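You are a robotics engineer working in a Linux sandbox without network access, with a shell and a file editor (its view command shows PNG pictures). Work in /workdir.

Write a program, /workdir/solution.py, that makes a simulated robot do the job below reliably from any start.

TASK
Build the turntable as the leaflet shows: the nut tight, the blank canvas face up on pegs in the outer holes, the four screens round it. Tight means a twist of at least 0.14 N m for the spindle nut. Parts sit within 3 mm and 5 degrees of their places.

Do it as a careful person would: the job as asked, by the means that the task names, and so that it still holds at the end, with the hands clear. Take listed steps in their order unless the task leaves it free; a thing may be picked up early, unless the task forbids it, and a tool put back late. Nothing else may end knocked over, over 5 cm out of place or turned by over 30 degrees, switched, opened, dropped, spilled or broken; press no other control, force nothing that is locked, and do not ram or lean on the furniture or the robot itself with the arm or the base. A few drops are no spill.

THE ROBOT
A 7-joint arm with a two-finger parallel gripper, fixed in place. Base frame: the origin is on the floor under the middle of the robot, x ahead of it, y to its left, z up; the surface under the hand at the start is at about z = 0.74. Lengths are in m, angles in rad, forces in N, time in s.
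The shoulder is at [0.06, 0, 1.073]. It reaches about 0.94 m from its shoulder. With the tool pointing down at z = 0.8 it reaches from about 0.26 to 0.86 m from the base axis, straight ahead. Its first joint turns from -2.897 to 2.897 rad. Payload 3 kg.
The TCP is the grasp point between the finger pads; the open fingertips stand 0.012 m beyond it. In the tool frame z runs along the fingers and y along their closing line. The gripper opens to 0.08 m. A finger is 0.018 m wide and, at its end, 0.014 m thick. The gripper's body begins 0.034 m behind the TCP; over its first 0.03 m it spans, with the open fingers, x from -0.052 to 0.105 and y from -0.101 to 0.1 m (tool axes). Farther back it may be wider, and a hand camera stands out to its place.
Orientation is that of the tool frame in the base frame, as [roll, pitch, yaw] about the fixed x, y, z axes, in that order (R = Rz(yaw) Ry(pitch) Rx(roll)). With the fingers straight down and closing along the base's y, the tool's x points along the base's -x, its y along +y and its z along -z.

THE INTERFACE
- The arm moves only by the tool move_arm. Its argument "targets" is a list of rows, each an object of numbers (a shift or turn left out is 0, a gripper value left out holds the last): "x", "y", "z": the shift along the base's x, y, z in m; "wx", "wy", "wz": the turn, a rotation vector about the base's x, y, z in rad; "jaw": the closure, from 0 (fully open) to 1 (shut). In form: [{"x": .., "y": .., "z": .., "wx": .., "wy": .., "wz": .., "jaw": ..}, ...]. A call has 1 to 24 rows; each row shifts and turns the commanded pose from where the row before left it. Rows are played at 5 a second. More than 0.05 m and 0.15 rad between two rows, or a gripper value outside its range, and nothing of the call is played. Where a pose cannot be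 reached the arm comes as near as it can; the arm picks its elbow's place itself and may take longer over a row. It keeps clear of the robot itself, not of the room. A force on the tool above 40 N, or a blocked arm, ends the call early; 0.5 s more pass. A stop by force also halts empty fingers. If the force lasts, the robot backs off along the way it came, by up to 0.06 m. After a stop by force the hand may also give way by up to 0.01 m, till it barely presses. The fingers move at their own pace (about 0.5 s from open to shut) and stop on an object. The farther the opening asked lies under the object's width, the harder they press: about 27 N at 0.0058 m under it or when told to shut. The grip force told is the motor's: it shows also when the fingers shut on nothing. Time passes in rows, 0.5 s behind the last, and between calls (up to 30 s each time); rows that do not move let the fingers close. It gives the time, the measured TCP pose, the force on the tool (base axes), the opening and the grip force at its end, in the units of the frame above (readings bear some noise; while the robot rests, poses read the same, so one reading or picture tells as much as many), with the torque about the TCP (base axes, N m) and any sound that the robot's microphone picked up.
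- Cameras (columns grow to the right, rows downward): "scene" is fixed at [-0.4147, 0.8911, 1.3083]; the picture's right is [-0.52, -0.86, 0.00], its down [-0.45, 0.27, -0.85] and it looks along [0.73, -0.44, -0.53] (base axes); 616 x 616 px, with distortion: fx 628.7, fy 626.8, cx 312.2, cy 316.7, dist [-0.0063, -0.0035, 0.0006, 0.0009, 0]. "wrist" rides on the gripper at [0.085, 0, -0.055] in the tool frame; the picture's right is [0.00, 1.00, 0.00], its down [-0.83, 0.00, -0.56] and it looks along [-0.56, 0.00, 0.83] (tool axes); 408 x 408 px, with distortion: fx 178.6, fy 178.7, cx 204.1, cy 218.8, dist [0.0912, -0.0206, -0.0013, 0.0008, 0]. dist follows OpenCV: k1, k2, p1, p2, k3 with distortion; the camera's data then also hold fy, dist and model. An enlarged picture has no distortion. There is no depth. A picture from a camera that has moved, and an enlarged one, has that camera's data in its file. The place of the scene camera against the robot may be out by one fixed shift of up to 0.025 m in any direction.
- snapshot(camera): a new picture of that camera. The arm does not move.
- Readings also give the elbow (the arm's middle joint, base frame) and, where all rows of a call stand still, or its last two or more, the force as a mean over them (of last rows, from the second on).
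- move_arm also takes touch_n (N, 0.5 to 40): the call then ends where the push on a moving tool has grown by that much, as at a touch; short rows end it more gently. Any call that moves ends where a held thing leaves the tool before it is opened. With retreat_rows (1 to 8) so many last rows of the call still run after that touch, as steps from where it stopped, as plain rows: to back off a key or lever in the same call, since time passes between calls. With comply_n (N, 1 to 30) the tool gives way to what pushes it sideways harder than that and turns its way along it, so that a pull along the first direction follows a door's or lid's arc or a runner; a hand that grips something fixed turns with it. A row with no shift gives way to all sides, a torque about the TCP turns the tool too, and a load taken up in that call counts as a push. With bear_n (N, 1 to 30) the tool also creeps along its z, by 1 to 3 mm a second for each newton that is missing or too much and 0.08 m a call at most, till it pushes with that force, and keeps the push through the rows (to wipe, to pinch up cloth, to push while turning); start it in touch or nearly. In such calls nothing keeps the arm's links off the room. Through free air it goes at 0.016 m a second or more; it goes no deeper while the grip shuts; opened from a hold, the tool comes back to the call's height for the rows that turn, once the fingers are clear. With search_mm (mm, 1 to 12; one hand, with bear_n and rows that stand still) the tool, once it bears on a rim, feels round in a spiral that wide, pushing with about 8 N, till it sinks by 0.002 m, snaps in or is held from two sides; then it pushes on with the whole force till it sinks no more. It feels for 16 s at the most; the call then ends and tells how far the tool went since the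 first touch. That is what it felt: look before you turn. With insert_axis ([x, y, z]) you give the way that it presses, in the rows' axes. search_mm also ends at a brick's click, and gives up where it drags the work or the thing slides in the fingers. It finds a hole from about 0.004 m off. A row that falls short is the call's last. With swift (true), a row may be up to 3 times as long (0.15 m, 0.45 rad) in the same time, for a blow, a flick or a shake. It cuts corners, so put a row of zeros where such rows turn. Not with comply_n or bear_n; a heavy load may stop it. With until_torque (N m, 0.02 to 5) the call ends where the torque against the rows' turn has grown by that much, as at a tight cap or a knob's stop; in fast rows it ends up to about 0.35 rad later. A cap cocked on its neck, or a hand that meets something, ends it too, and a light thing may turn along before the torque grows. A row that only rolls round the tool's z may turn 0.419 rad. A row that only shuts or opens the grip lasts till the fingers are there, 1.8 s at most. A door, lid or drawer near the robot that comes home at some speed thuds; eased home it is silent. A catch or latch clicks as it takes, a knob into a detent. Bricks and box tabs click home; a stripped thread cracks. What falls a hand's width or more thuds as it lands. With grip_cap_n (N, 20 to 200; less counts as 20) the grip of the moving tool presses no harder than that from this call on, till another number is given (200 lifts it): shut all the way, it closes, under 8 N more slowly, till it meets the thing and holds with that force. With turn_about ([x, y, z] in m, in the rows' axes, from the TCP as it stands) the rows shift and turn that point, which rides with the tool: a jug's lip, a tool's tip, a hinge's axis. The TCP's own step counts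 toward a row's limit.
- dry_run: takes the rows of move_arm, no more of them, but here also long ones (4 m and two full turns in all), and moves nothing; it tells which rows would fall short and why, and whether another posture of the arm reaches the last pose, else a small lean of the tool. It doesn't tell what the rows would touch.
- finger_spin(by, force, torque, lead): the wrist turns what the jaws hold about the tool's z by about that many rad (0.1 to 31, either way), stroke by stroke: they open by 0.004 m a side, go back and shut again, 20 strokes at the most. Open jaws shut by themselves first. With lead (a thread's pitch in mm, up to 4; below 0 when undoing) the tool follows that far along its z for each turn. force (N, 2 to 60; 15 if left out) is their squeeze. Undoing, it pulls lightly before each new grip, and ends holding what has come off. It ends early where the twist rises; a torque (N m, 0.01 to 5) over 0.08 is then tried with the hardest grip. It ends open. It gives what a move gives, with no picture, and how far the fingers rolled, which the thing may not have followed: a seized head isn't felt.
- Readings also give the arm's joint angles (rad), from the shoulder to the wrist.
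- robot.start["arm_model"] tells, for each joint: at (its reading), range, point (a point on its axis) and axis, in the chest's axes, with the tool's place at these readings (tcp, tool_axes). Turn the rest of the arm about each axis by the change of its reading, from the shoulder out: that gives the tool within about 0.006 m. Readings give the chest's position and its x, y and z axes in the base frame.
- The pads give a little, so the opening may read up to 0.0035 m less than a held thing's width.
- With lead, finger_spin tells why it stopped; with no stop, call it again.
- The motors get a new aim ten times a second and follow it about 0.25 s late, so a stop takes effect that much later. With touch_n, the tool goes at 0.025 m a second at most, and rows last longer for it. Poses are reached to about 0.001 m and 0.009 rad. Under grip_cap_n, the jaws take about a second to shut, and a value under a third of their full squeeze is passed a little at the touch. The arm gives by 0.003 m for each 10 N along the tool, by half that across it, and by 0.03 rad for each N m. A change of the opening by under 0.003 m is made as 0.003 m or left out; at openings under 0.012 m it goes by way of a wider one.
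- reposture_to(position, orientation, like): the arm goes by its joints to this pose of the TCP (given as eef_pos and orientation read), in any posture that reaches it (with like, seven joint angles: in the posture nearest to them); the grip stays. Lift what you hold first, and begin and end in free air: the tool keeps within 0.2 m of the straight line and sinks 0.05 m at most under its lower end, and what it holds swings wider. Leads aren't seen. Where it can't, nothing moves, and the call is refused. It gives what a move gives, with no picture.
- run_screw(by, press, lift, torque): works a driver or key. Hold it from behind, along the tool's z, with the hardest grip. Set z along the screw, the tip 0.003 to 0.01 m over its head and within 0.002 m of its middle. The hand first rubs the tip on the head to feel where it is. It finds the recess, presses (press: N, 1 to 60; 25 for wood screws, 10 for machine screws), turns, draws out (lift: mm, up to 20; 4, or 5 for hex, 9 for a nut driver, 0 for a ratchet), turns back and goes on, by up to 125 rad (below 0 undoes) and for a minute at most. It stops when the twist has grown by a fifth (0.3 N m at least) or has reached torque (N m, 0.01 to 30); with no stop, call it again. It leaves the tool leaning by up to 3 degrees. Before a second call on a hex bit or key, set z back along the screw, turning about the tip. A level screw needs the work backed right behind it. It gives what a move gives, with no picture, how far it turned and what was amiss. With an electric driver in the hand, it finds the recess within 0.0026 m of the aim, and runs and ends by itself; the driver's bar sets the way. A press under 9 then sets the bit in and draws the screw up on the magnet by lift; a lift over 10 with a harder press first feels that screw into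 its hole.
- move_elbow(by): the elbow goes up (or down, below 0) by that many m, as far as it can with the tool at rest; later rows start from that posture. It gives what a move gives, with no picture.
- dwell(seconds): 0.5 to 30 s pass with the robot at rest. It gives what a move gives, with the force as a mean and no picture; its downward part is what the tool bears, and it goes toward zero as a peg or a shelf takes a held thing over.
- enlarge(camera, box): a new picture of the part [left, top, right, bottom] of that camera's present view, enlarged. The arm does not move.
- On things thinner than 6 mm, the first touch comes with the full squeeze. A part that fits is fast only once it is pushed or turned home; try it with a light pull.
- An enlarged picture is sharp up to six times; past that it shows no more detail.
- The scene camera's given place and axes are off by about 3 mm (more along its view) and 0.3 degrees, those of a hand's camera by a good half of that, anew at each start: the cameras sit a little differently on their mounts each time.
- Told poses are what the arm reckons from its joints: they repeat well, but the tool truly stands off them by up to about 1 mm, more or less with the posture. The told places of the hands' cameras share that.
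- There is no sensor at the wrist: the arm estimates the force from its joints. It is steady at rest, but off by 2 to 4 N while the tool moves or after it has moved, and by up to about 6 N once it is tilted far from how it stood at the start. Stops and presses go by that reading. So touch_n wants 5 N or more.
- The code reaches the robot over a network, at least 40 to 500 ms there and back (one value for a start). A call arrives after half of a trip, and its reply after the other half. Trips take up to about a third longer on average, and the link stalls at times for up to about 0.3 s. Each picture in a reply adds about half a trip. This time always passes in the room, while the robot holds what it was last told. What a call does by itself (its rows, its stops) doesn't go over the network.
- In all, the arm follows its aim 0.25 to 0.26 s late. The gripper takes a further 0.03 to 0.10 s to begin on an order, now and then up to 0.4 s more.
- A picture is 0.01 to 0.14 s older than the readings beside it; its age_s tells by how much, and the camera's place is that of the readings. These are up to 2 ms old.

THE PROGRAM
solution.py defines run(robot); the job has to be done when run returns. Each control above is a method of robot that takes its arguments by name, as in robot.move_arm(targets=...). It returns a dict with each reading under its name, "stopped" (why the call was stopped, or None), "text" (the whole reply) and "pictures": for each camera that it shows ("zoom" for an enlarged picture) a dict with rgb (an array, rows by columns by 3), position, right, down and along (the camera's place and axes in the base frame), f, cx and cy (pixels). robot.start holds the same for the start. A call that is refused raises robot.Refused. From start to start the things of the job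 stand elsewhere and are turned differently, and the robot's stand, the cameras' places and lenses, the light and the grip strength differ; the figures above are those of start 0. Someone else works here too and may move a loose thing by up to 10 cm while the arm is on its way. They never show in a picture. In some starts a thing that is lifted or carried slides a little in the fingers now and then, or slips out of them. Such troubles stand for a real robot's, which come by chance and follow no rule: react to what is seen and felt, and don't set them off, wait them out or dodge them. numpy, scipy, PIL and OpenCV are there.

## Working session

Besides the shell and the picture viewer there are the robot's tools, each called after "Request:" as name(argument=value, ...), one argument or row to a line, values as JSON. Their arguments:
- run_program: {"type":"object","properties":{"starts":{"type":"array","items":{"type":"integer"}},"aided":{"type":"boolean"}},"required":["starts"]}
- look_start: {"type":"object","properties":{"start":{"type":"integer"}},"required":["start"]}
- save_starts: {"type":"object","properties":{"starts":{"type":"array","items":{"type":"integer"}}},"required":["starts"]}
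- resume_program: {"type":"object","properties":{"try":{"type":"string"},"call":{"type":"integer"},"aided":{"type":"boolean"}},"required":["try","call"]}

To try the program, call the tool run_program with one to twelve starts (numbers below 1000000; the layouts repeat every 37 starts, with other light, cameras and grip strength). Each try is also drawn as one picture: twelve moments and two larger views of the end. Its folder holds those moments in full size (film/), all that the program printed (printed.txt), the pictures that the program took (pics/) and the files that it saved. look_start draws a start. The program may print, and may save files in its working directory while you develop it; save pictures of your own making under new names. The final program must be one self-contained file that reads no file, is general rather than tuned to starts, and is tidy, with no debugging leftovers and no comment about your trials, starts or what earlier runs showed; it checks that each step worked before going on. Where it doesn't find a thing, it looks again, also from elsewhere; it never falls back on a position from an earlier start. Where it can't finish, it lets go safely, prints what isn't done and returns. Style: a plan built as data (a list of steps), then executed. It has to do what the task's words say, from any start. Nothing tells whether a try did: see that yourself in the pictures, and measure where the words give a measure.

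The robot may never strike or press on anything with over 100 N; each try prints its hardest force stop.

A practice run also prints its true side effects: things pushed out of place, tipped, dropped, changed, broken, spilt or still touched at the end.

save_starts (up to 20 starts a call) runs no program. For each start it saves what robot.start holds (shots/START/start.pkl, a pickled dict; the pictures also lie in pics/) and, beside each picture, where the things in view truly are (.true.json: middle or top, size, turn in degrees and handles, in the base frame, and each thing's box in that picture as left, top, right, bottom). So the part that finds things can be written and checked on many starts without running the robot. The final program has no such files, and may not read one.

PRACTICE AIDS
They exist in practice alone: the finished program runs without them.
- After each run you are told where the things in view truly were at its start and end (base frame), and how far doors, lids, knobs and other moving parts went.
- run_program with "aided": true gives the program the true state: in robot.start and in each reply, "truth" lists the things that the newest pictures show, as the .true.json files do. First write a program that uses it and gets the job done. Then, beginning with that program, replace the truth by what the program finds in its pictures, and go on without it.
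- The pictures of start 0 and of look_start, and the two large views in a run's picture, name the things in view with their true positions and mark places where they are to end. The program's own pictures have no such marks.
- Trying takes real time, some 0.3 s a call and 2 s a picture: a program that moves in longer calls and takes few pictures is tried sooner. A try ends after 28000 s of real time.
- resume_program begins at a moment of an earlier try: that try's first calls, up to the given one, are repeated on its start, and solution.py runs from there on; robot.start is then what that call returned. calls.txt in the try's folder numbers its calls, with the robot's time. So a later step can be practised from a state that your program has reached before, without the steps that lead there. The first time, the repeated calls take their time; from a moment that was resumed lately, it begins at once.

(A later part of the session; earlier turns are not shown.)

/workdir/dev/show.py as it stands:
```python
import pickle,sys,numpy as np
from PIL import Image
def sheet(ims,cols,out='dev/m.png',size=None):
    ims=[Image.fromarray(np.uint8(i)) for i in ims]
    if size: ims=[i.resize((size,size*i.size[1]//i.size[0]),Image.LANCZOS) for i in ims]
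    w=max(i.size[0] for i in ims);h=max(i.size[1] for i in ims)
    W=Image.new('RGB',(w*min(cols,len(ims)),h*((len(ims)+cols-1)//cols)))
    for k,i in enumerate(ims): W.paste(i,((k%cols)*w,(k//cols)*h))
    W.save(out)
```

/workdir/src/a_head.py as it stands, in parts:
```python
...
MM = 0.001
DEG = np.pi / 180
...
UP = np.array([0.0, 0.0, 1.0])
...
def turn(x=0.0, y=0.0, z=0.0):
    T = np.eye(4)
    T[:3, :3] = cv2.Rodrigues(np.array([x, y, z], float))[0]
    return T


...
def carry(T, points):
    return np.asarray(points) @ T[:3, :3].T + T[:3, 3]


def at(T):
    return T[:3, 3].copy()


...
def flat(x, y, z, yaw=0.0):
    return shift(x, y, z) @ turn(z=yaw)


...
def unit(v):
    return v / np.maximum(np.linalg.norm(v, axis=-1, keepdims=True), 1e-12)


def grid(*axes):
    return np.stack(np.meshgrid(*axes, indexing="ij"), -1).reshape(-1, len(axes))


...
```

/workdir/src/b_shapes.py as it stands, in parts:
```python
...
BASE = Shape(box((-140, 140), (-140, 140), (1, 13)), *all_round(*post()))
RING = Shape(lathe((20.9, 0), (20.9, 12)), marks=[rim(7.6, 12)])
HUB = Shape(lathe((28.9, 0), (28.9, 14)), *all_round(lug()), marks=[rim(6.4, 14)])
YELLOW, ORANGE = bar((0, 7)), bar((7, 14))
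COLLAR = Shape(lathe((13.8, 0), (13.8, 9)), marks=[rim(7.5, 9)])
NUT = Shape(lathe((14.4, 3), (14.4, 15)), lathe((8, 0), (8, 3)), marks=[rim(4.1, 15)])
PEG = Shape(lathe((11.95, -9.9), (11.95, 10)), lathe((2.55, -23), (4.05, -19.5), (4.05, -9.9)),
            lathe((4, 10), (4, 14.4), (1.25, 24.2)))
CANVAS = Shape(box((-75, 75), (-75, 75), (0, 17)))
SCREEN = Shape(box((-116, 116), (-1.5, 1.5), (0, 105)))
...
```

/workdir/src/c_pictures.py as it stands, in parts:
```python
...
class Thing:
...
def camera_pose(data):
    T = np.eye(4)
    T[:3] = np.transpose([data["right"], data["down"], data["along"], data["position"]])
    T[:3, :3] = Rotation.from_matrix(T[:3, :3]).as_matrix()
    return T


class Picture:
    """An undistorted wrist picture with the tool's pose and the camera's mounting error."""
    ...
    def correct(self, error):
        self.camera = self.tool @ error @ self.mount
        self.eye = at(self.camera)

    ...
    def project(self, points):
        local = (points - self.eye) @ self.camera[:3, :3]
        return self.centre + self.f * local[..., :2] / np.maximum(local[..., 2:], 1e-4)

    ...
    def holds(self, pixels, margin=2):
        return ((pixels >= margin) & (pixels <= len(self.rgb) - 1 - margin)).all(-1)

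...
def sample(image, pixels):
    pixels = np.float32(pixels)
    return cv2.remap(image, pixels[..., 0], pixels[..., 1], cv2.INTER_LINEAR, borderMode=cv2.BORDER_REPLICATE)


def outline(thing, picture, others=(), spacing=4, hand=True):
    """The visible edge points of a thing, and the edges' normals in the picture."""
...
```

View /workdir/start0/pics/000_scene.png

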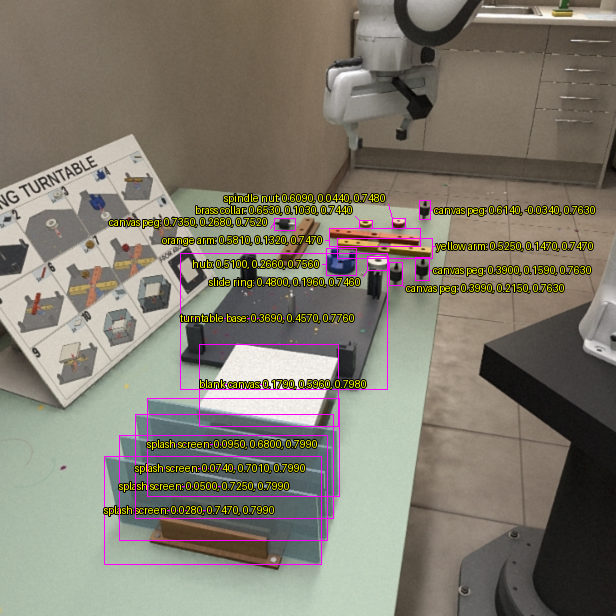

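```bash
cd /workdir && cat > dev/V.py <<'EOF'
import glob,pickle,sys,time,os,json
sys.path.insert(0,'/workdir/dev')
from show import sheet
for f in sorted(glob.glob('/workdir/src/[a-y]_*.py')): exec(compile(open(f).read(),f,'exec'))
np.set_printoptions(precision=4,suppress=True,linewidth=170)
def mkpic(e,error=None):
    p=Picture.__new__(Picture)
    p.rgb=np.float32(cv2.imdecode(e['rgb'],1)); p.f=e['f']; p.centre=e['centre']; p.tool=e['tool']; p.mount=e['mount']; p.opening=e['opening']; p._tensors={}
    p.correct(e['error'] if error is None else error); p.tag=e['tag']; p.q=e['q']; return p
def load(run):
    D=pickle.load(open(glob.glob(f'/workdir/runs/{run}/log.pkl')[0],'rb')); E=D['log'][-1]['error']
    return [mkpic(e,E) for e in D['log']],D
def draw(pic,things,others=(),k=2,gain=1,crop=None):
    im=cv2.resize(np.uint8(np.clip(255*(pic.rgb/255)**(1/gain),0,255)),None,fx=k,fy=k,interpolation=cv2.INTER_CUBIC)
    for t in things:
        pts,n=outline(t,pic,others,spacing=5)
        for u in (pic.project(pts)+.5)*k-.5: cv2.circle(im,tuple(np.int32(u*16)),14,(0,255,255),-1,cv2.LINE_AA,4)
    return im
def true_thing(t):
    n=t['name']; c=t['centre']; y=t['yaw']*DEG
    S={'turntable base':BASE,'slide ring':RING,'hub':HUB,'yellow arm':YELLOW,'orange arm':ORANGE,'brass collar':COLLAR,'spindle nut':NUT,'canvas peg':PEG,'blank canvas':CANVAS,'splash screen':SCREEN}[n]
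    if n=='canvas peg': return Thing(n,S,flat(*c,y-np.pi/2)@turn(y=np.pi/2) if t['tilt']>45 else flat(*c,y))
    return Thing(n,S,flat(c[0],c[1],t['foot_top_z'][0],y))
def truths(s): return [true_thing(t) for t in json.load(open(f'/workdir/shots/{s%37}/pics/000_scene.true.json'))['things']]
EOF
cat > dev/t.py <<'EOF'
exec(open('dev/V.py').read())
P,D=load('016_start3')
P=[p for p in P if p.tag.startswith('survey')]
ims=[]
for r in (0,1):
    for k in (0,1):
        for row in (0,):
            pass
order=[]
for pair in ((0,1),(2,3)):
    for row in (0,1):
        for k in pair:
            order+=[P[k*6+c*2+row] for c in range(3)]
sheet([p.rgb for p in order],6,size=300)
EOF
python dev/t.py
```

```text
(no output)
```

View /workdir/dev/m.png

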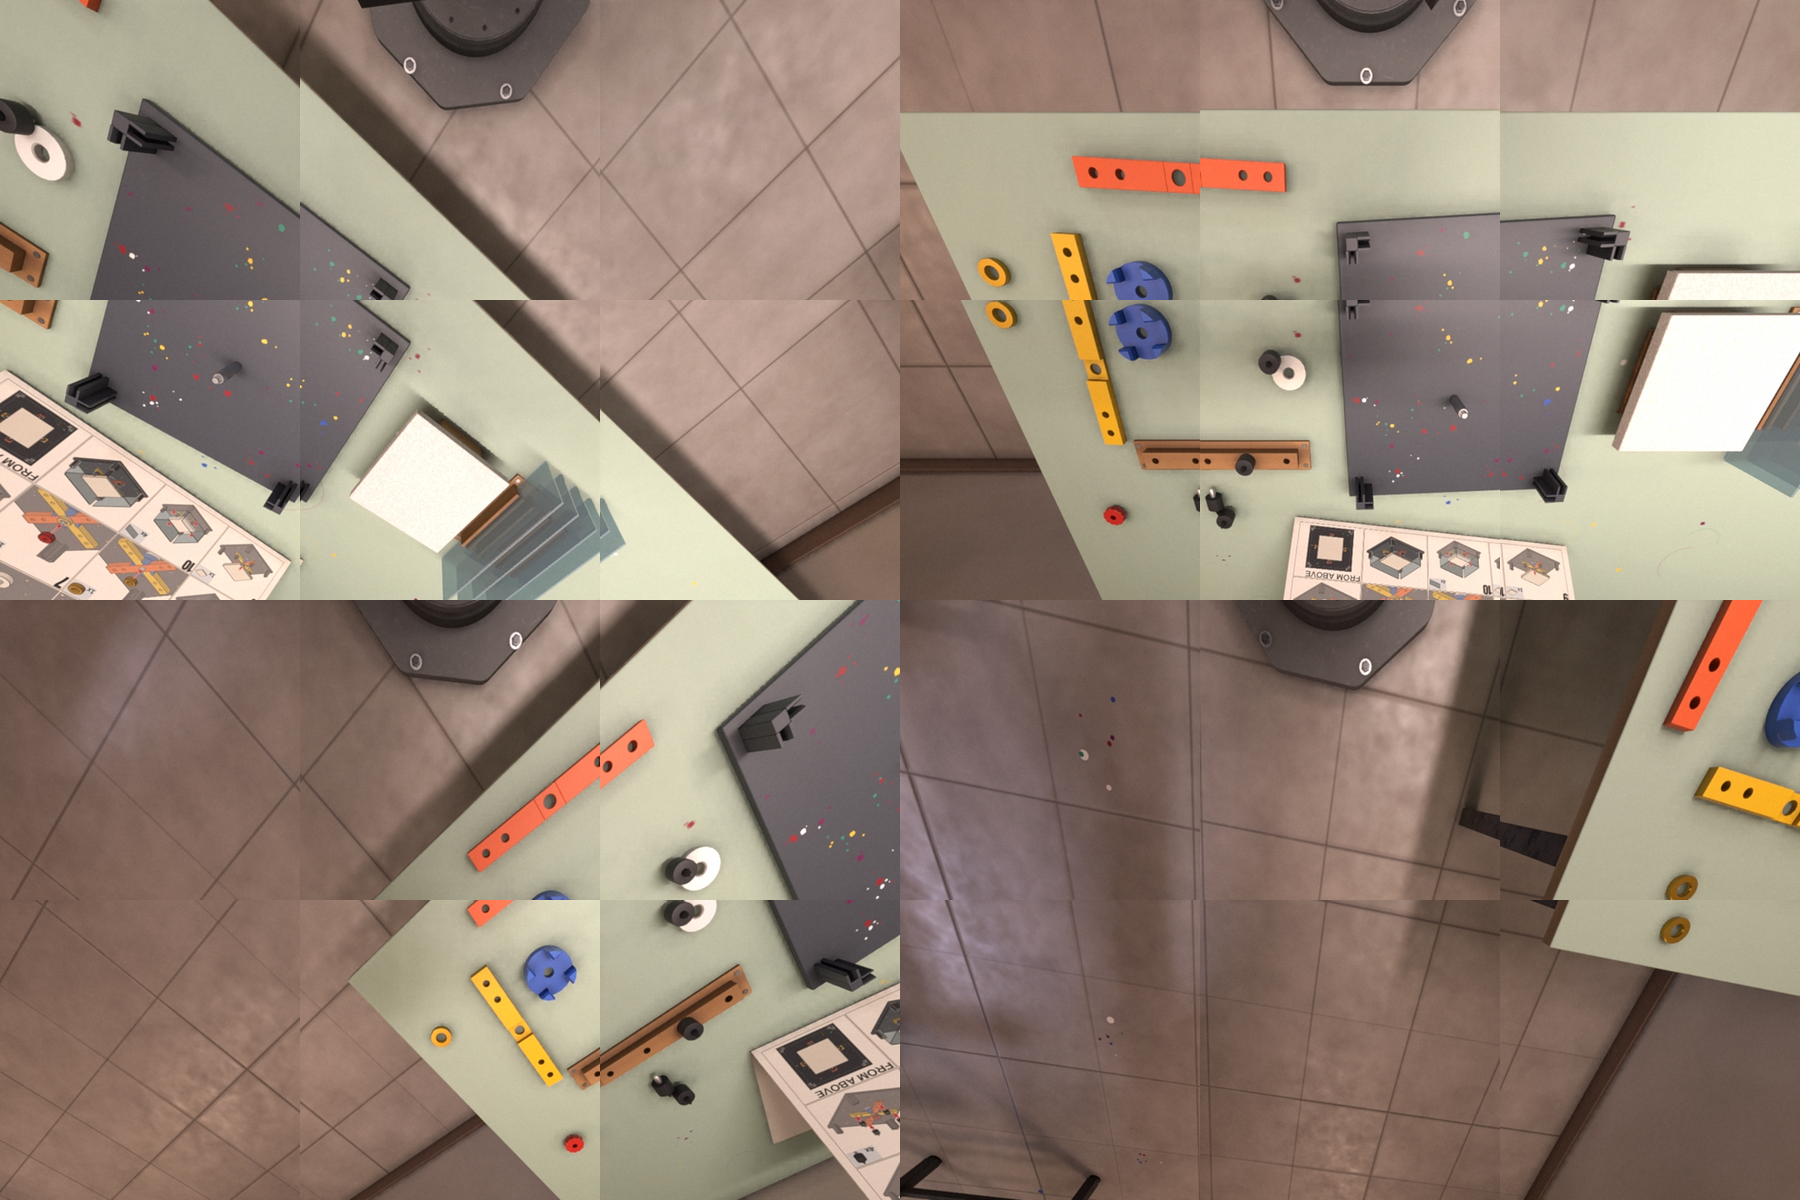

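```bash
cd /workdir && cat > dev/t.py <<'EOF'
exec(open('dev/V.py').read())
import collections
def table_colour(p):
    rgb=cv2.blur(p.rgb,(5,5))[::4,::4].reshape(-1,3)+1
    g=np.log(rgb[:,1]/rgb[:,0]); b=np.log(rgb[:,1]/rgb[:,2])
    return rgb,g,b
res=collections.defaultdict(list)
for s in (1,2,3,4,7,18,22,25,27,29,31,32):
    P,D=load(f'016_start{s}'); P=[p for p in P if p.tag.startswith('survey')]
    T=truths(s)
    spots={'turntable base':[(60,60,14),(-60,60,14),(60,-60,14),(-60,-60,14),(0,100,14),(100,0,14)],'slide ring':[(14,0,12),(-14,0,12),(0,14,12)],'hub':[(20,0,14),(0,20,14),(-20,0,14)],'yellow arm':[(30,0,14),(-30,0,14),(67,0,14)],'orange arm':[(30,0,14),(-30,0,14),(67,0,14)],'brass collar':[(10.5,0,9),(-10.5,0,9),(0,10.5,9)],'spindle nut':[(9,0,15),(-9,0,15),(0,9,15)],'canvas peg':[(8,0,10),(-8,0,10),(0,0,0)],'blank canvas':[(0,0,17),(30,30,17)],'splash screen':[(90,0,80),(-90,0,80)]}
    line=[]
    for t in T:
        cs=[];ts=[]
        for p in P:
            pts=carry(t.pose,np.array(spots[t.name])*MM); px=p.project(pts)
            if not p.holds(px,20).all(): continue
            c=np.median(sample(cv2.blur(p.rgb,(3,3)),px[None])[0],0)
            # table colour
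            small=cv2.blur(p.rgb,(5,5))[::4,::4].reshape(-1,3)+1
            m=(small[:,1]>small[:,0]*1.0)&(small[:,1]>small[:,2]*1.0)&(small[:,1]>60)
            if m.mean()<.03: continue
            tc=np.median(small[m],0)
            res[t.name].append((s,*(c/tc))); res['table'].append((s,*tc))
for k,v in res.items():
    v=np.array(v); print(k,len(v)); 
    for q in (0,5,50,95,100): print('   ',q,np.percentile(v[:,1:],q,axis=0).round(2), np.percentile(np.log(v[:,1]/v[:,2]),q).round(2), np.percentile(np.log(v[:,3]/v[:,2]),q).round(2))
EOF
python dev/t.py
```

```text
slide ring 16
    0 [1.28 1.19 1.25] 0.01 0.04
    5 [1.3  1.24 1.37] 0.01 0.05
    50 [1.45 1.36 1.52] 0.07 0.09
    95 [1.64 1.5  1.61] 0.11 0.18
    100 [1.8  1.64 1.74] 0.11 0.21
table 233
    0 [115.08 126.58 108.88] -0.11 -0.22
    5 [130.96 139.86 113.72] -0.09 -0.21
    50 [161.52 166.32 139.32] -0.02 -0.17
    95 [198.8  201.96 163.64] -0.0 -0.13
    100 [255.2  255.38 250.76] -0.0 -0.02
hub 21
    0 [0.24 0.37 0.85] -0.46 0.64
    5 [0.3  0.45 0.93] -0.44 0.66
    50 [0.37 0.5  1.05] -0.31 0.74
    95 [0.46 0.58 1.15] -0.21 0.84
    100 [0.49 0.59 1.19] -0.18 0.85
yellow arm 11
    0 [1.27 0.96 0.12] 0.15 -2.11
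    5 [1.29 0.98 0.13] 0.19 -2.06
    50 [1.42 1.04 0.39] 0.31 -1.01
    95 [1.49 1.09 0.53] 0.35 -0.72
    100 [1.51 1.09 0.57] 0.35 -0.65
orange arm 11
    0 [1.32 0.5  0.25] 0.81 -0.68
    5 [1.33 0.5  0.26] 0.83 -0.67
    50 [1.37 0.56 0.36] 0.92 -0.46
    95 [1.42 0.61 0.43] 0.99 -0.33
    100 [1.42 0.62 0.45] 1.01 -0.33
brass collar 21
    0 [0.72 0.48 0.13] 0.03 -1.33
    5 [0.72 0.48 0.15] 0.08 -1.18
    50 [0.98 0.68 0.31] 0.34 -0.82
    95 [1.55 1.33 0.93] 0.42 -0.26
    100 [1.6  1.39 1.12] 0.42 -0.22
canvas peg 79
    0 [0.24 0.21 0.23] 0.05 0.03
    5 [0.25 0.22 0.24] 0.07 0.06
    50 [0.35 0.32 0.35] 0.12 0.11
    95 [0.48 0.43 0.47] 0.15 0.15
    100 [0.52 0.47 0.53] 0.24 0.16
blank canvas 21
    0 [1.   1.   1.01] 0.0 -0.0
    5 [1.31 1.22 1.34] 0.05 0.01
    50 [1.44 1.3  1.4 ] 0.1 0.08
    95 [1.83 1.64 1.68] 0.11 0.11
    100 [2.09 1.94 1.94] 0.11 0.12
spindle nut 24
    0 [1.16 0.26 0.23] 0.77 -0.13
    5 [1.16 0.26 0.24] 0.82 -0.12
    50 [1.21 0.36 0.36] 1.19 -0.04
    95 [1.28 0.56 0.57] 1.5 0.02
    100 [1.32 0.58 0.59] 1.52 0.06
turntable base 7
    0 [0.5  0.47 0.56] 0.04 0.16
    5 [0.5  0.47 0.56] 0.05 0.16
    50 [0.55 0.5  0.6 ] 0.09 0.18
    95 [0.58 0.51 0.62] 0.14 0.21
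    100 [0.58 0.52 0.62] 0.14 0.23
splash screen 22
    0 [0.63 0.65 0.71] -0.07 0.0
    5 [0.64 0.67 0.72] -0.06 0.05
    50 [0.77 0.78 0.82] -0.02 0.06
    95 [0.86 0.86 0.91] 0.02 0.11
    100 [0.97 0.97 0.97] 0.02 0.14
```

```bash
cd /workdir && cat > dev/t.py <<'EOF'
exec(open('dev/V.py').read())
ims=[]
for s in (1,2,4,7,18,22,25,27,29,31,32,3):
    P,D=load(f'016_start{s}'); P=[p for p in P if p.tag.startswith('survey')]
    xs=np.arange(-.3,1.05,.003); ys=np.arange(-.75,1.05,.003)
    G=np.c_[grid(xs,ys),np.full(len(xs)*len(ys),.745)].reshape(len(xs),len(ys),3)
    acc=np.zeros((*G.shape[:2],3)); n=np.zeros(G.shape[:2])
    for p in P:
        px=p.project(G); ok=p.holds(px); w=ok/np.linalg.norm(G-p.eye,axis=2)**20
        acc+=sample(p.rgb,px)*w[...,None]; n+=w
    ims.append((acc/np.maximum(n,1e-9)[...,None])[::-1,::-1])
sheet(ims,3)
EOF
python dev/t.py
```

```text
(no output)
```

View /workdir/dev/m.png

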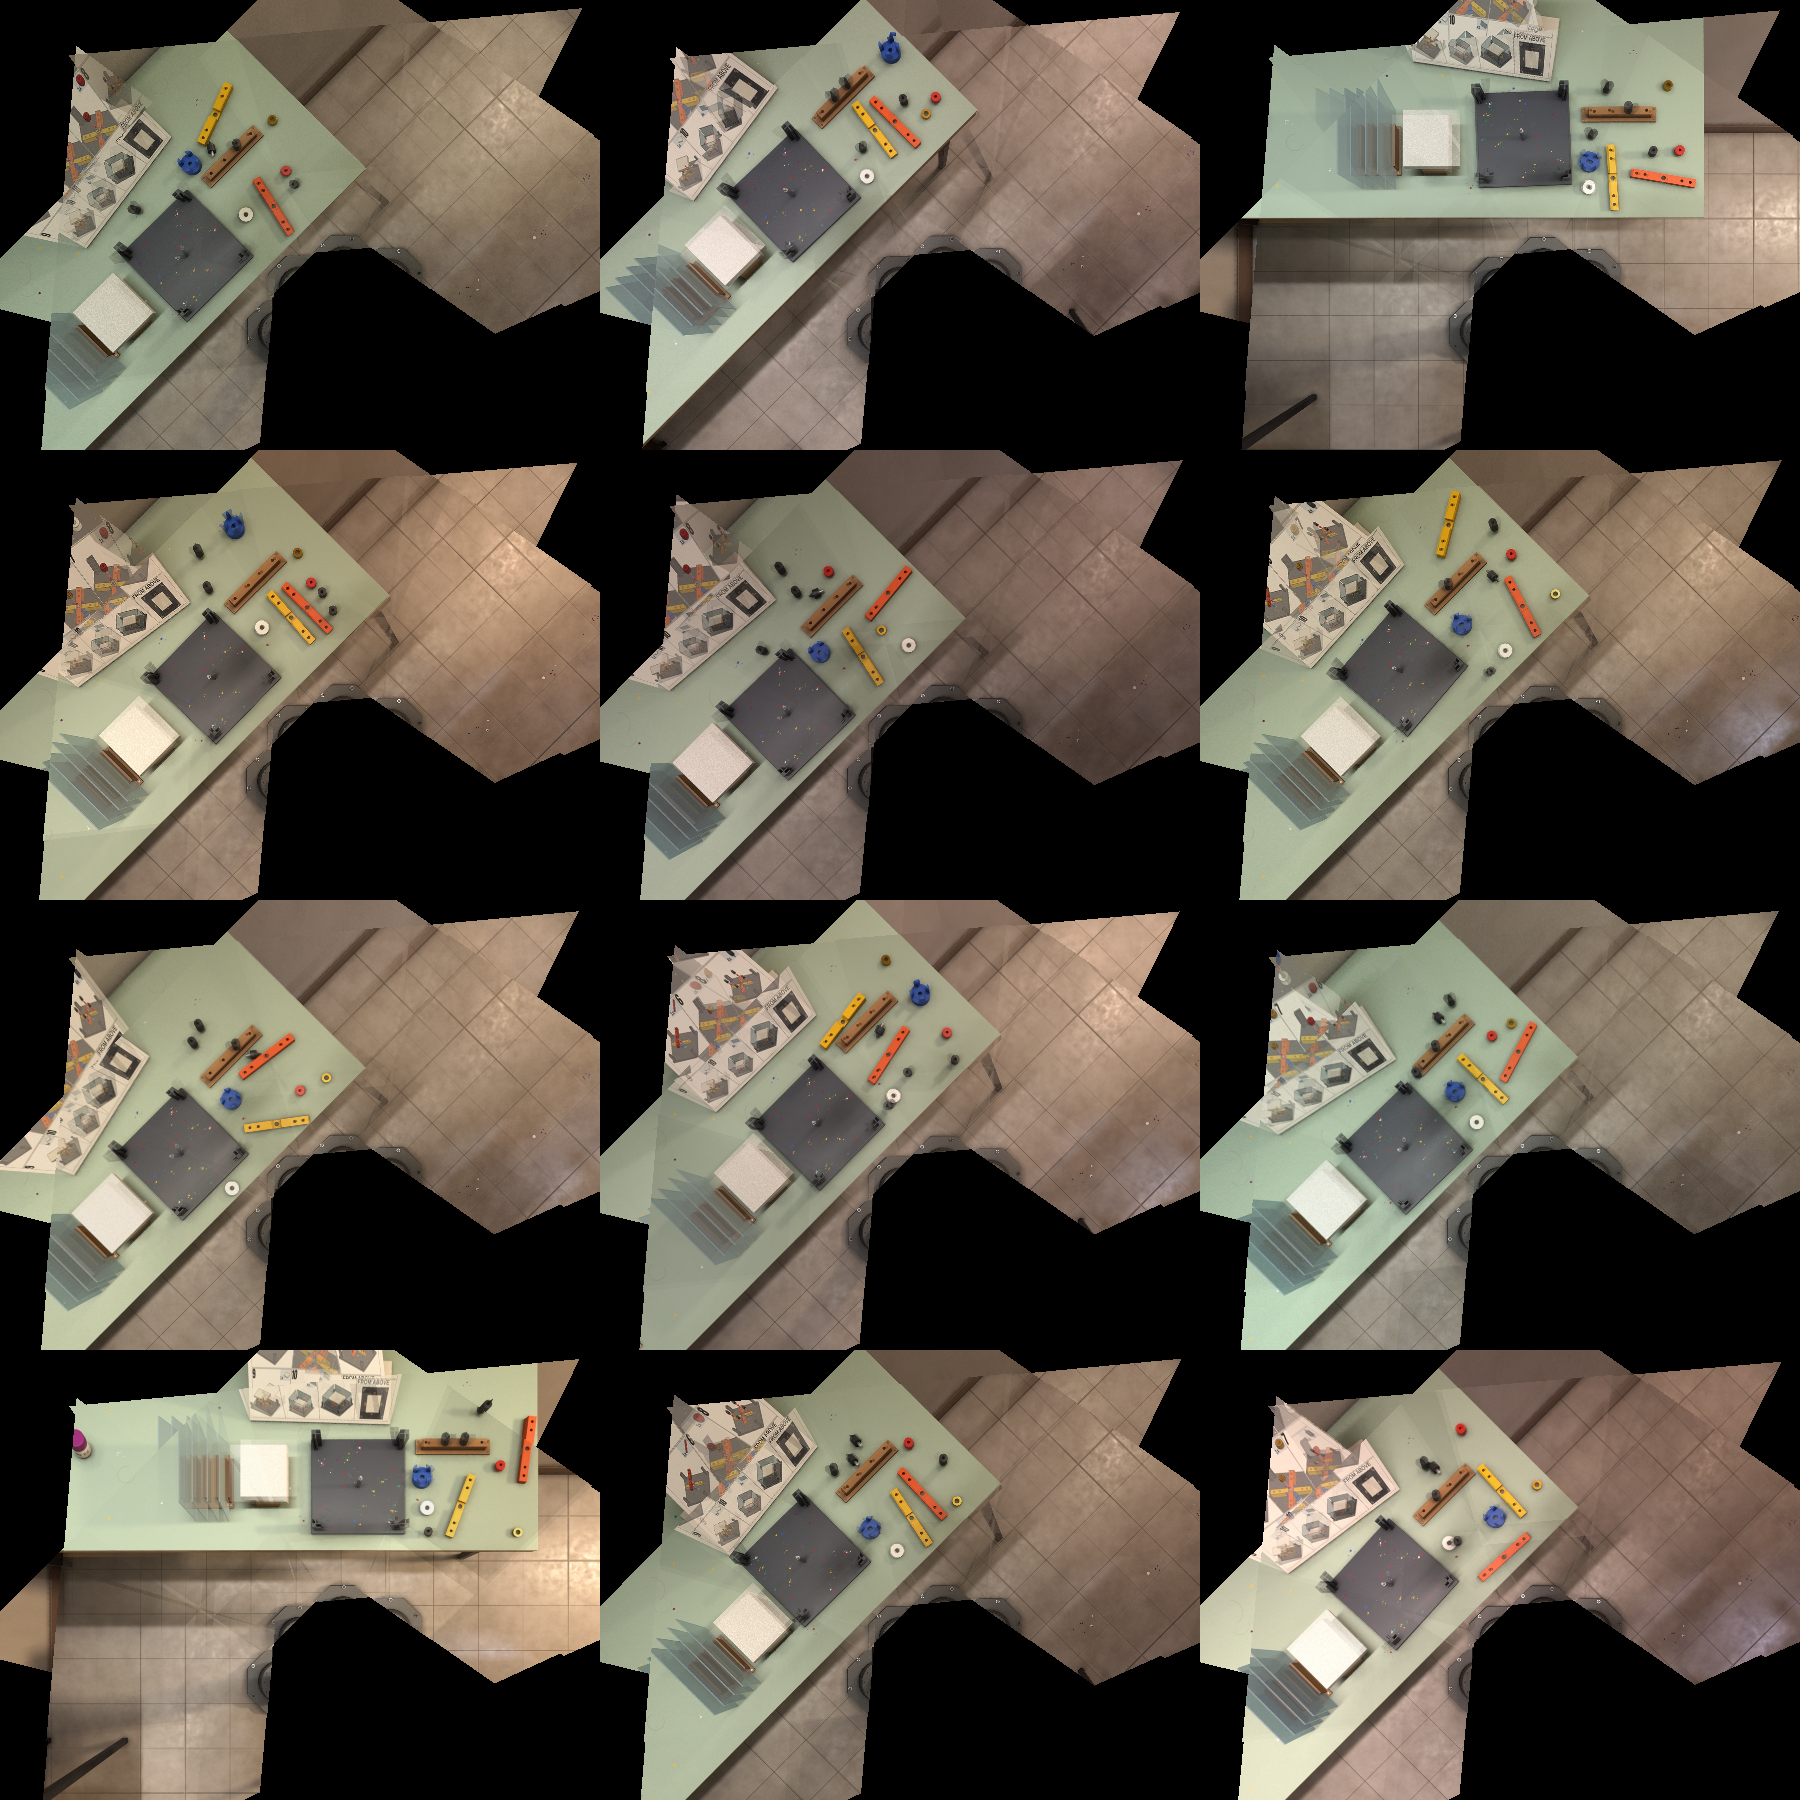

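```bash
cd /workdir && cat > dev/t.py <<'EOF'
exec(open('dev/V.py').read())
from PIL import Image
ims=[]
for s in (4,31):
    im=np.array(Image.open(f'shots/{s}/pics/000_scene.png').convert('RGB')); ims.append(cv2.resize(im,(900,900),interpolation=cv2.INTER_CUBIC))
for s,names in ((3,['canvas peg']),(31,['canvas peg']),(18,['canvas peg'])):
    pass
sheet(ims,2)
ims=[]
for s in (1,3,18,22,27,29,31,32):
    P,D=load(f'016_start{s}'); P=[p for p in P if p.tag.startswith('survey')]
    for t in truths(s):
        if t.name=='canvas peg' and abs(t.pose[2,2])<.5:
            for p in P:
                px=p.project(at(t.pose))
                if p.holds(px,25):
                    c=cv2.getRectSubPix(p.rgb,(70,70),tuple(map(float,px))); c=cv2.resize(c,(280,280),interpolation=cv2.INTER_CUBIC)
                    u=(p.project(carry(t.pose,(0,0,.033)))-px)*4+140; cv2.circle(c,tuple(np.int32(u)),3,(255,0,0),-1)
                    ims.append(np.clip(c,0,255))
sheet(ims,6,out='dev/m2.png')
EOF
python dev/t.py
```

```text
(no output)
```

View /workdir/dev/m.png

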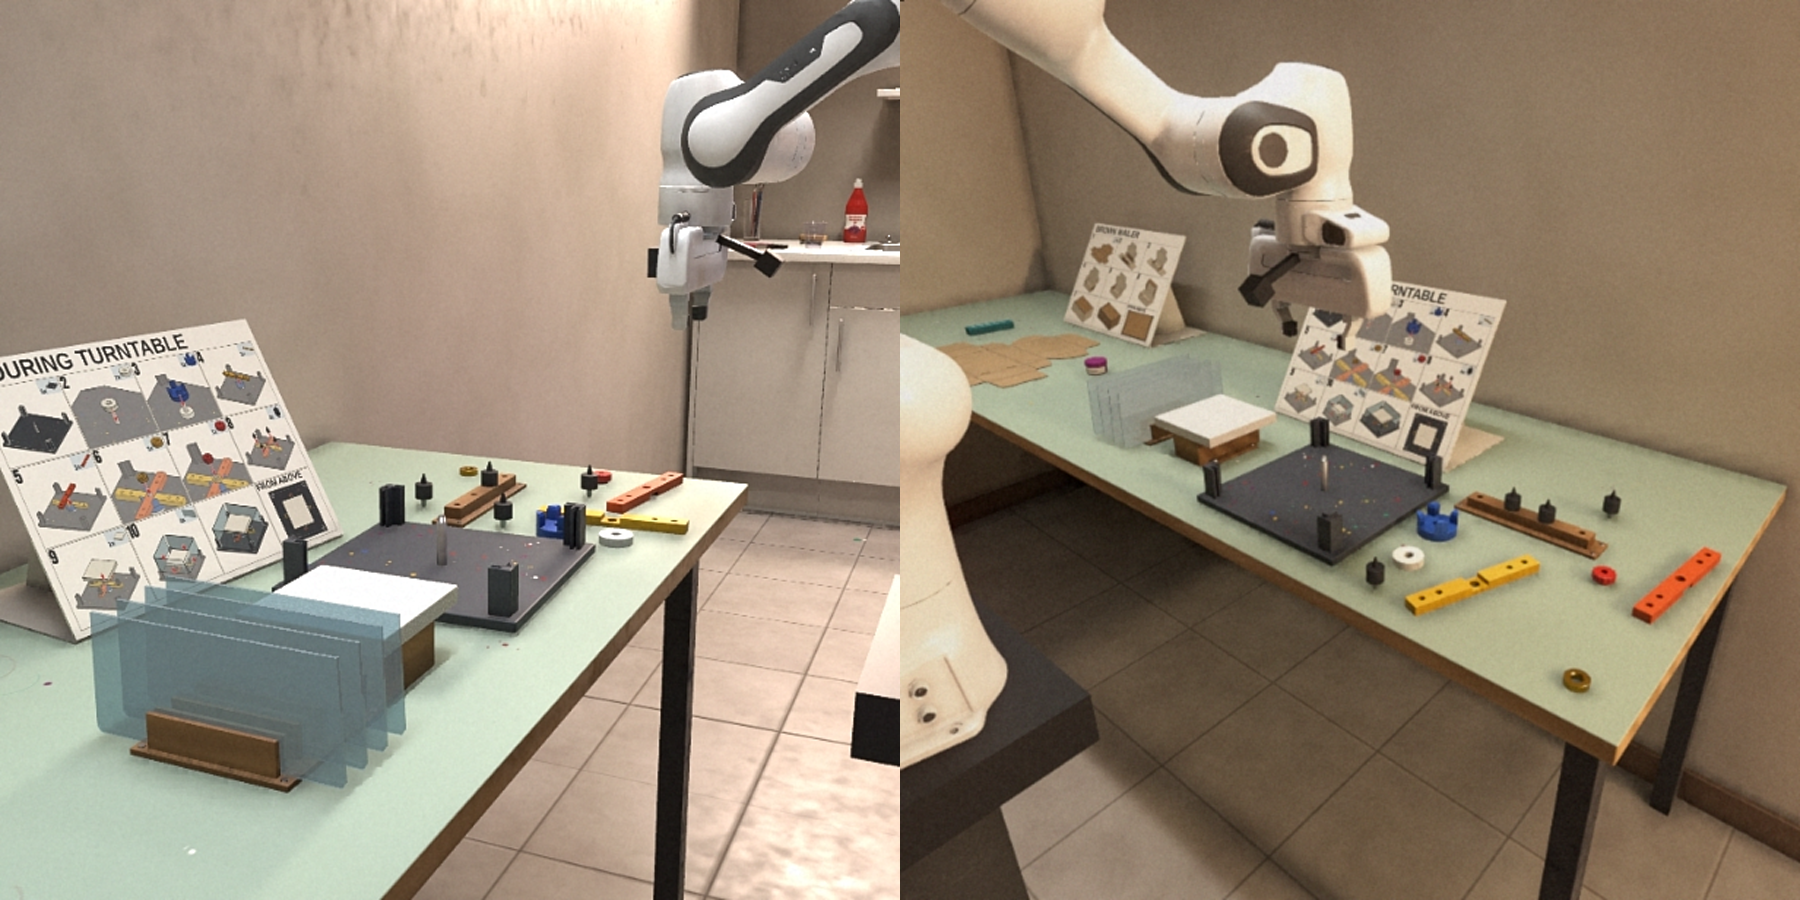

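View /workdir/dev/m2.png

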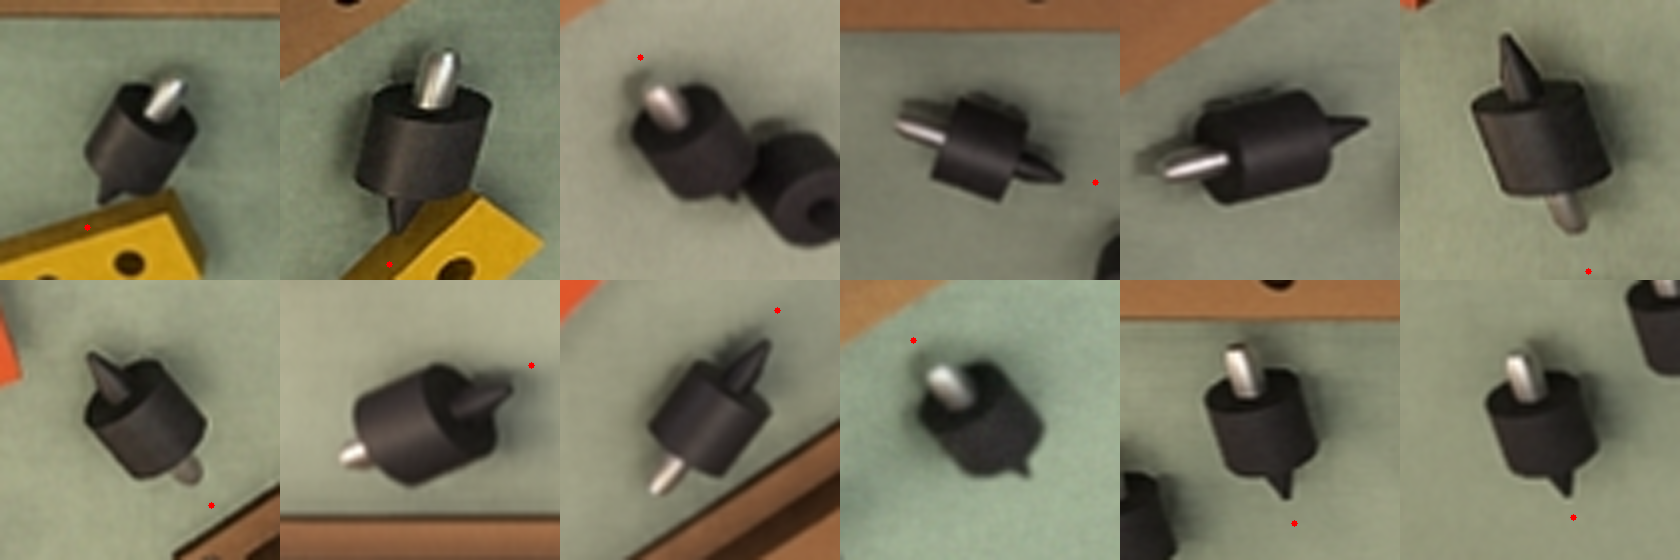

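```bash
cd /workdir && cat > dev/t.py <<'EOF'
exec(open('dev/V.py').read())
from scipy.optimize import least_squares
def cam(s):
    d=pickle.load(open(f'shots/{s}/start.pkl','rb'))['pictures']['scene']; return d,camera_pose(d)
def ray(d,T,u): 
    u=np.array(u)*616/900
    x=cv2.undistortPoints(u[None,None],np.array([[d['f'],0,d['cx']],[0,d['fy'],d['cy']],[0,0,1]]),np.array(d['dist'],float))[0,0]
    return T[:3,:3]@np.r_[x,1]
def lev(d,T,u,z=.74):
    r=ray(d,T,u); return at(T)+r*(z-T[2,3])/r[2]
for s,(bl,br,tr),extra in ((4,((80,640),(343,540),(247,320)),[]),(31,((377,415),(548,470),(607,300)),[(604,438)])):
    d,T=cam(s); a,b=lev(d,T,bl),lev(d,T,br); w=unit(b-a); r=ray(d,T,tr); t=(b-at(T))@w/(r@w); c=at(T)+t*r
    back=np.cross(UP,w)
    print(s,a,b,np.linalg.norm(b-a),c-b,np.linalg.norm(c-b),np.degrees(np.arctan2((c-b)@back,(c-b)[2])),[( (lev(d,T,e)-b)@w,(lev(d,T,e)-b)@back) for e in extra])
    cv=[t for t in truths(s) if t.name=='blank canvas'][0]; print(at(cv.pose))
    if s==4:
        for n,u,z in (('rack near left',(131,750),.744),('rack near right',(291,785),.744),('rib l',(147,713),.775),('rib r',(277,741),.775),('rib r',(277,741),.77),('rib foot',(277,777),.744),('box',(434,668),.74)): print(n,lev(d,T,u,z)-at(cv.pose))
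EOF
python dev/t.py
cat > dev/t.py <<'EOF'
exec(open('dev/V.py').read())
ims=[]
for s in (4,31,3,25):
    P,D=load(f'016_start{s}'); P=[p for p in P if p.tag.startswith('survey')]
    T=truths(s); sc=[t for t in T if t.name=='splash screen']; c=np.mean([at(t.pose) for t in sc],0)+(0,0,.03)
    k=0
    for p in P:
        px=p.project(c)
        if p.holds(px,40): ims.append(draw(p,[],k=1)); 
sheet(ims,3,size=600)
EOF
python dev/t.py
```

```text
4 [0.8321 0.4464 0.74  ] [0.762  0.0755 0.74  ] 0.3774514860994953 [ 0.1406 -0.0266  0.2498] 0.2878863367142685 29.804687150847787 []
[0.598 0.345 0.79 ]
rack near left [ 0.0429  0.2625 -0.046 ]
rack near right [-0.0952  0.2572 -0.046 ]
rib l [ 0.0295  0.2576 -0.015 ]
rib r [-0.0835  0.2552 -0.015 ]
rib r [-0.078   0.2469 -0.02  ]
rib foot [-0.0798  0.2515 -0.046 ]
box [-0.0947  0.021  -0.05  ]
31 [0.8267 0.2678 0.74  ] [ 0.8352 -0.1304  0.74  ] 0.39829891580000404 [0.1574 0.0034 0.2572] 0.3016075054884386 31.475406612773135 [(np.float64(0.008080379507511525), np.float64(0.17916746958851743))]
[0.648 0.245 0.79 ]
```

View /workdir/dev/m.png

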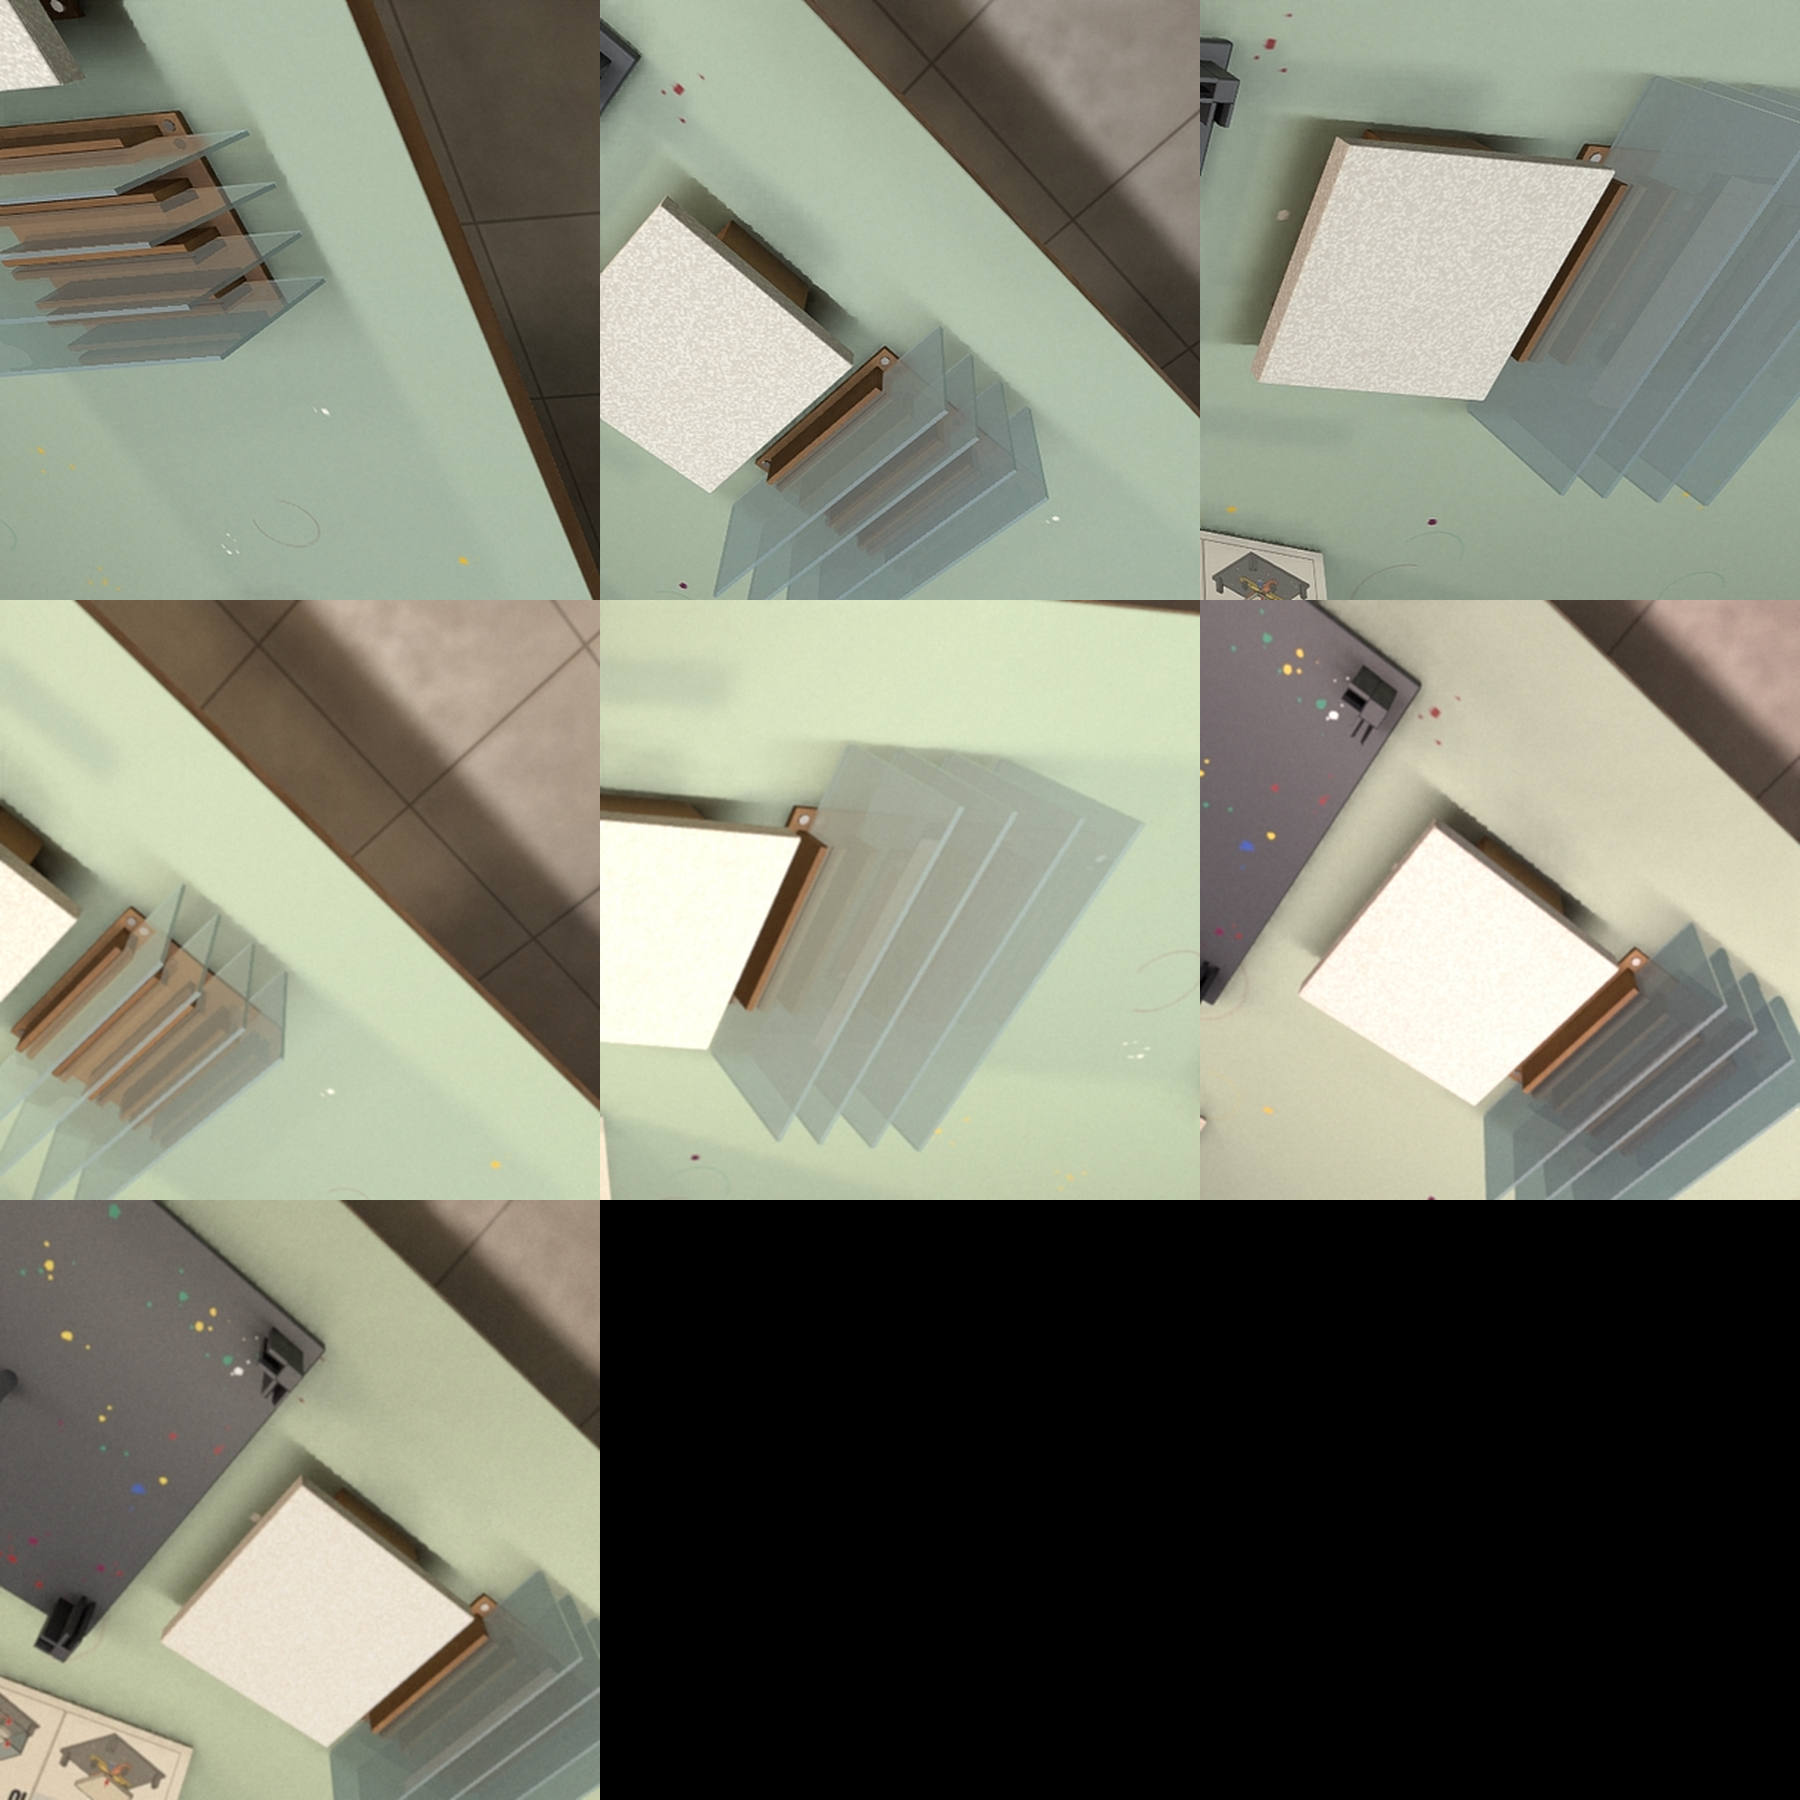

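```bash
cd /workdir && cat > dev/t.py <<'EOF'
exec(open('dev/V.py').read())
def tint(pictures):
    logs=np.concatenate([np.log(cv2.blur(p.rgb,(7,7))[::8,::8]+3).reshape(-1,3) for p in pictures])
    chroma=logs[:,[0,2]]-logs[:,[1]]
    green=-(2*chroma[:,0]+chroma[:,1])
    lo,hi=np.percentile(green,(85,95))
    return np.median(chroma[(green>lo)&(green<hi)],0)
ims=[]
for s in (3,31,18,2,29,22):
    P,D=load(f'016_start{s}'); P=[p for p in P if p.tag.startswith('survey')]
    t=tint(P); print(s,t)
    H=np.zeros((200,200)); H2=np.zeros((200,200))
    for p in P:
        logs=np.log(cv2.GaussianBlur(p.rgb,(0,0),1)+3); uv=logs[...,[0,2]]-logs[...,[1]]-t
        m=np.abs(uv).max(2)<.05
        if m.mean()<.1: continue
        L=logs[...,1]-np.median(logs[...,1][m])
        H+=np.histogram2d(uv[...,0].ravel(),uv[...,1].ravel(),200,[[-.15,.35],[-.2,.3]])[0]
        H2+=np.histogram2d(L.ravel(),(uv[...,0]+uv[...,1]).ravel(),200,[[-1.6,.6],[-.3,.7]])[0]
    for h in (H,H2):
        im=cv2.resize(np.uint8(np.log1p(h)/np.log1p(h.max())*255),(400,400),interpolation=0); im=cv2.applyColorMap(im,cv2.COLORMAP_INFERNO)[...,::-1].copy()
        if h is H:
            for k in range(-1,4): cv2.line(im,(0,int((k*.1+.15)*800)),(400,int((k*.1+.15)*800)),(0,255,0) if k==0 else (90,90,90)); cv2.line(im,(int((k*.1+.2)*800),0),(int((k*.1+.2)*800),400),(0,255,0) if k==0 else (90,90,90))
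        else:
            for k in range(-3,2): y=int((k*.5+1.6)/2.2*400); cv2.line(im,(0,y),(400,y),(0,255,0) if k==0 else (90,90,90))
            for k in range(-1,4): x=int((k*.2+.3)*400); cv2.line(im,(x,0),(x,400),(0,255,0) if k==0 else (90,90,90))
        ims.append(im)
sheet(ims,4)
EOF
python dev/t.py
```

```text
3 [ 0.0159 -0.1427]
31 [-0.0435 -0.167 ]
18 [-0.0056 -0.147 ]
2 [-0.0283 -0.1247]
29 [-0.0966 -0.1485]
22 [-0.0342 -0.1817]
```

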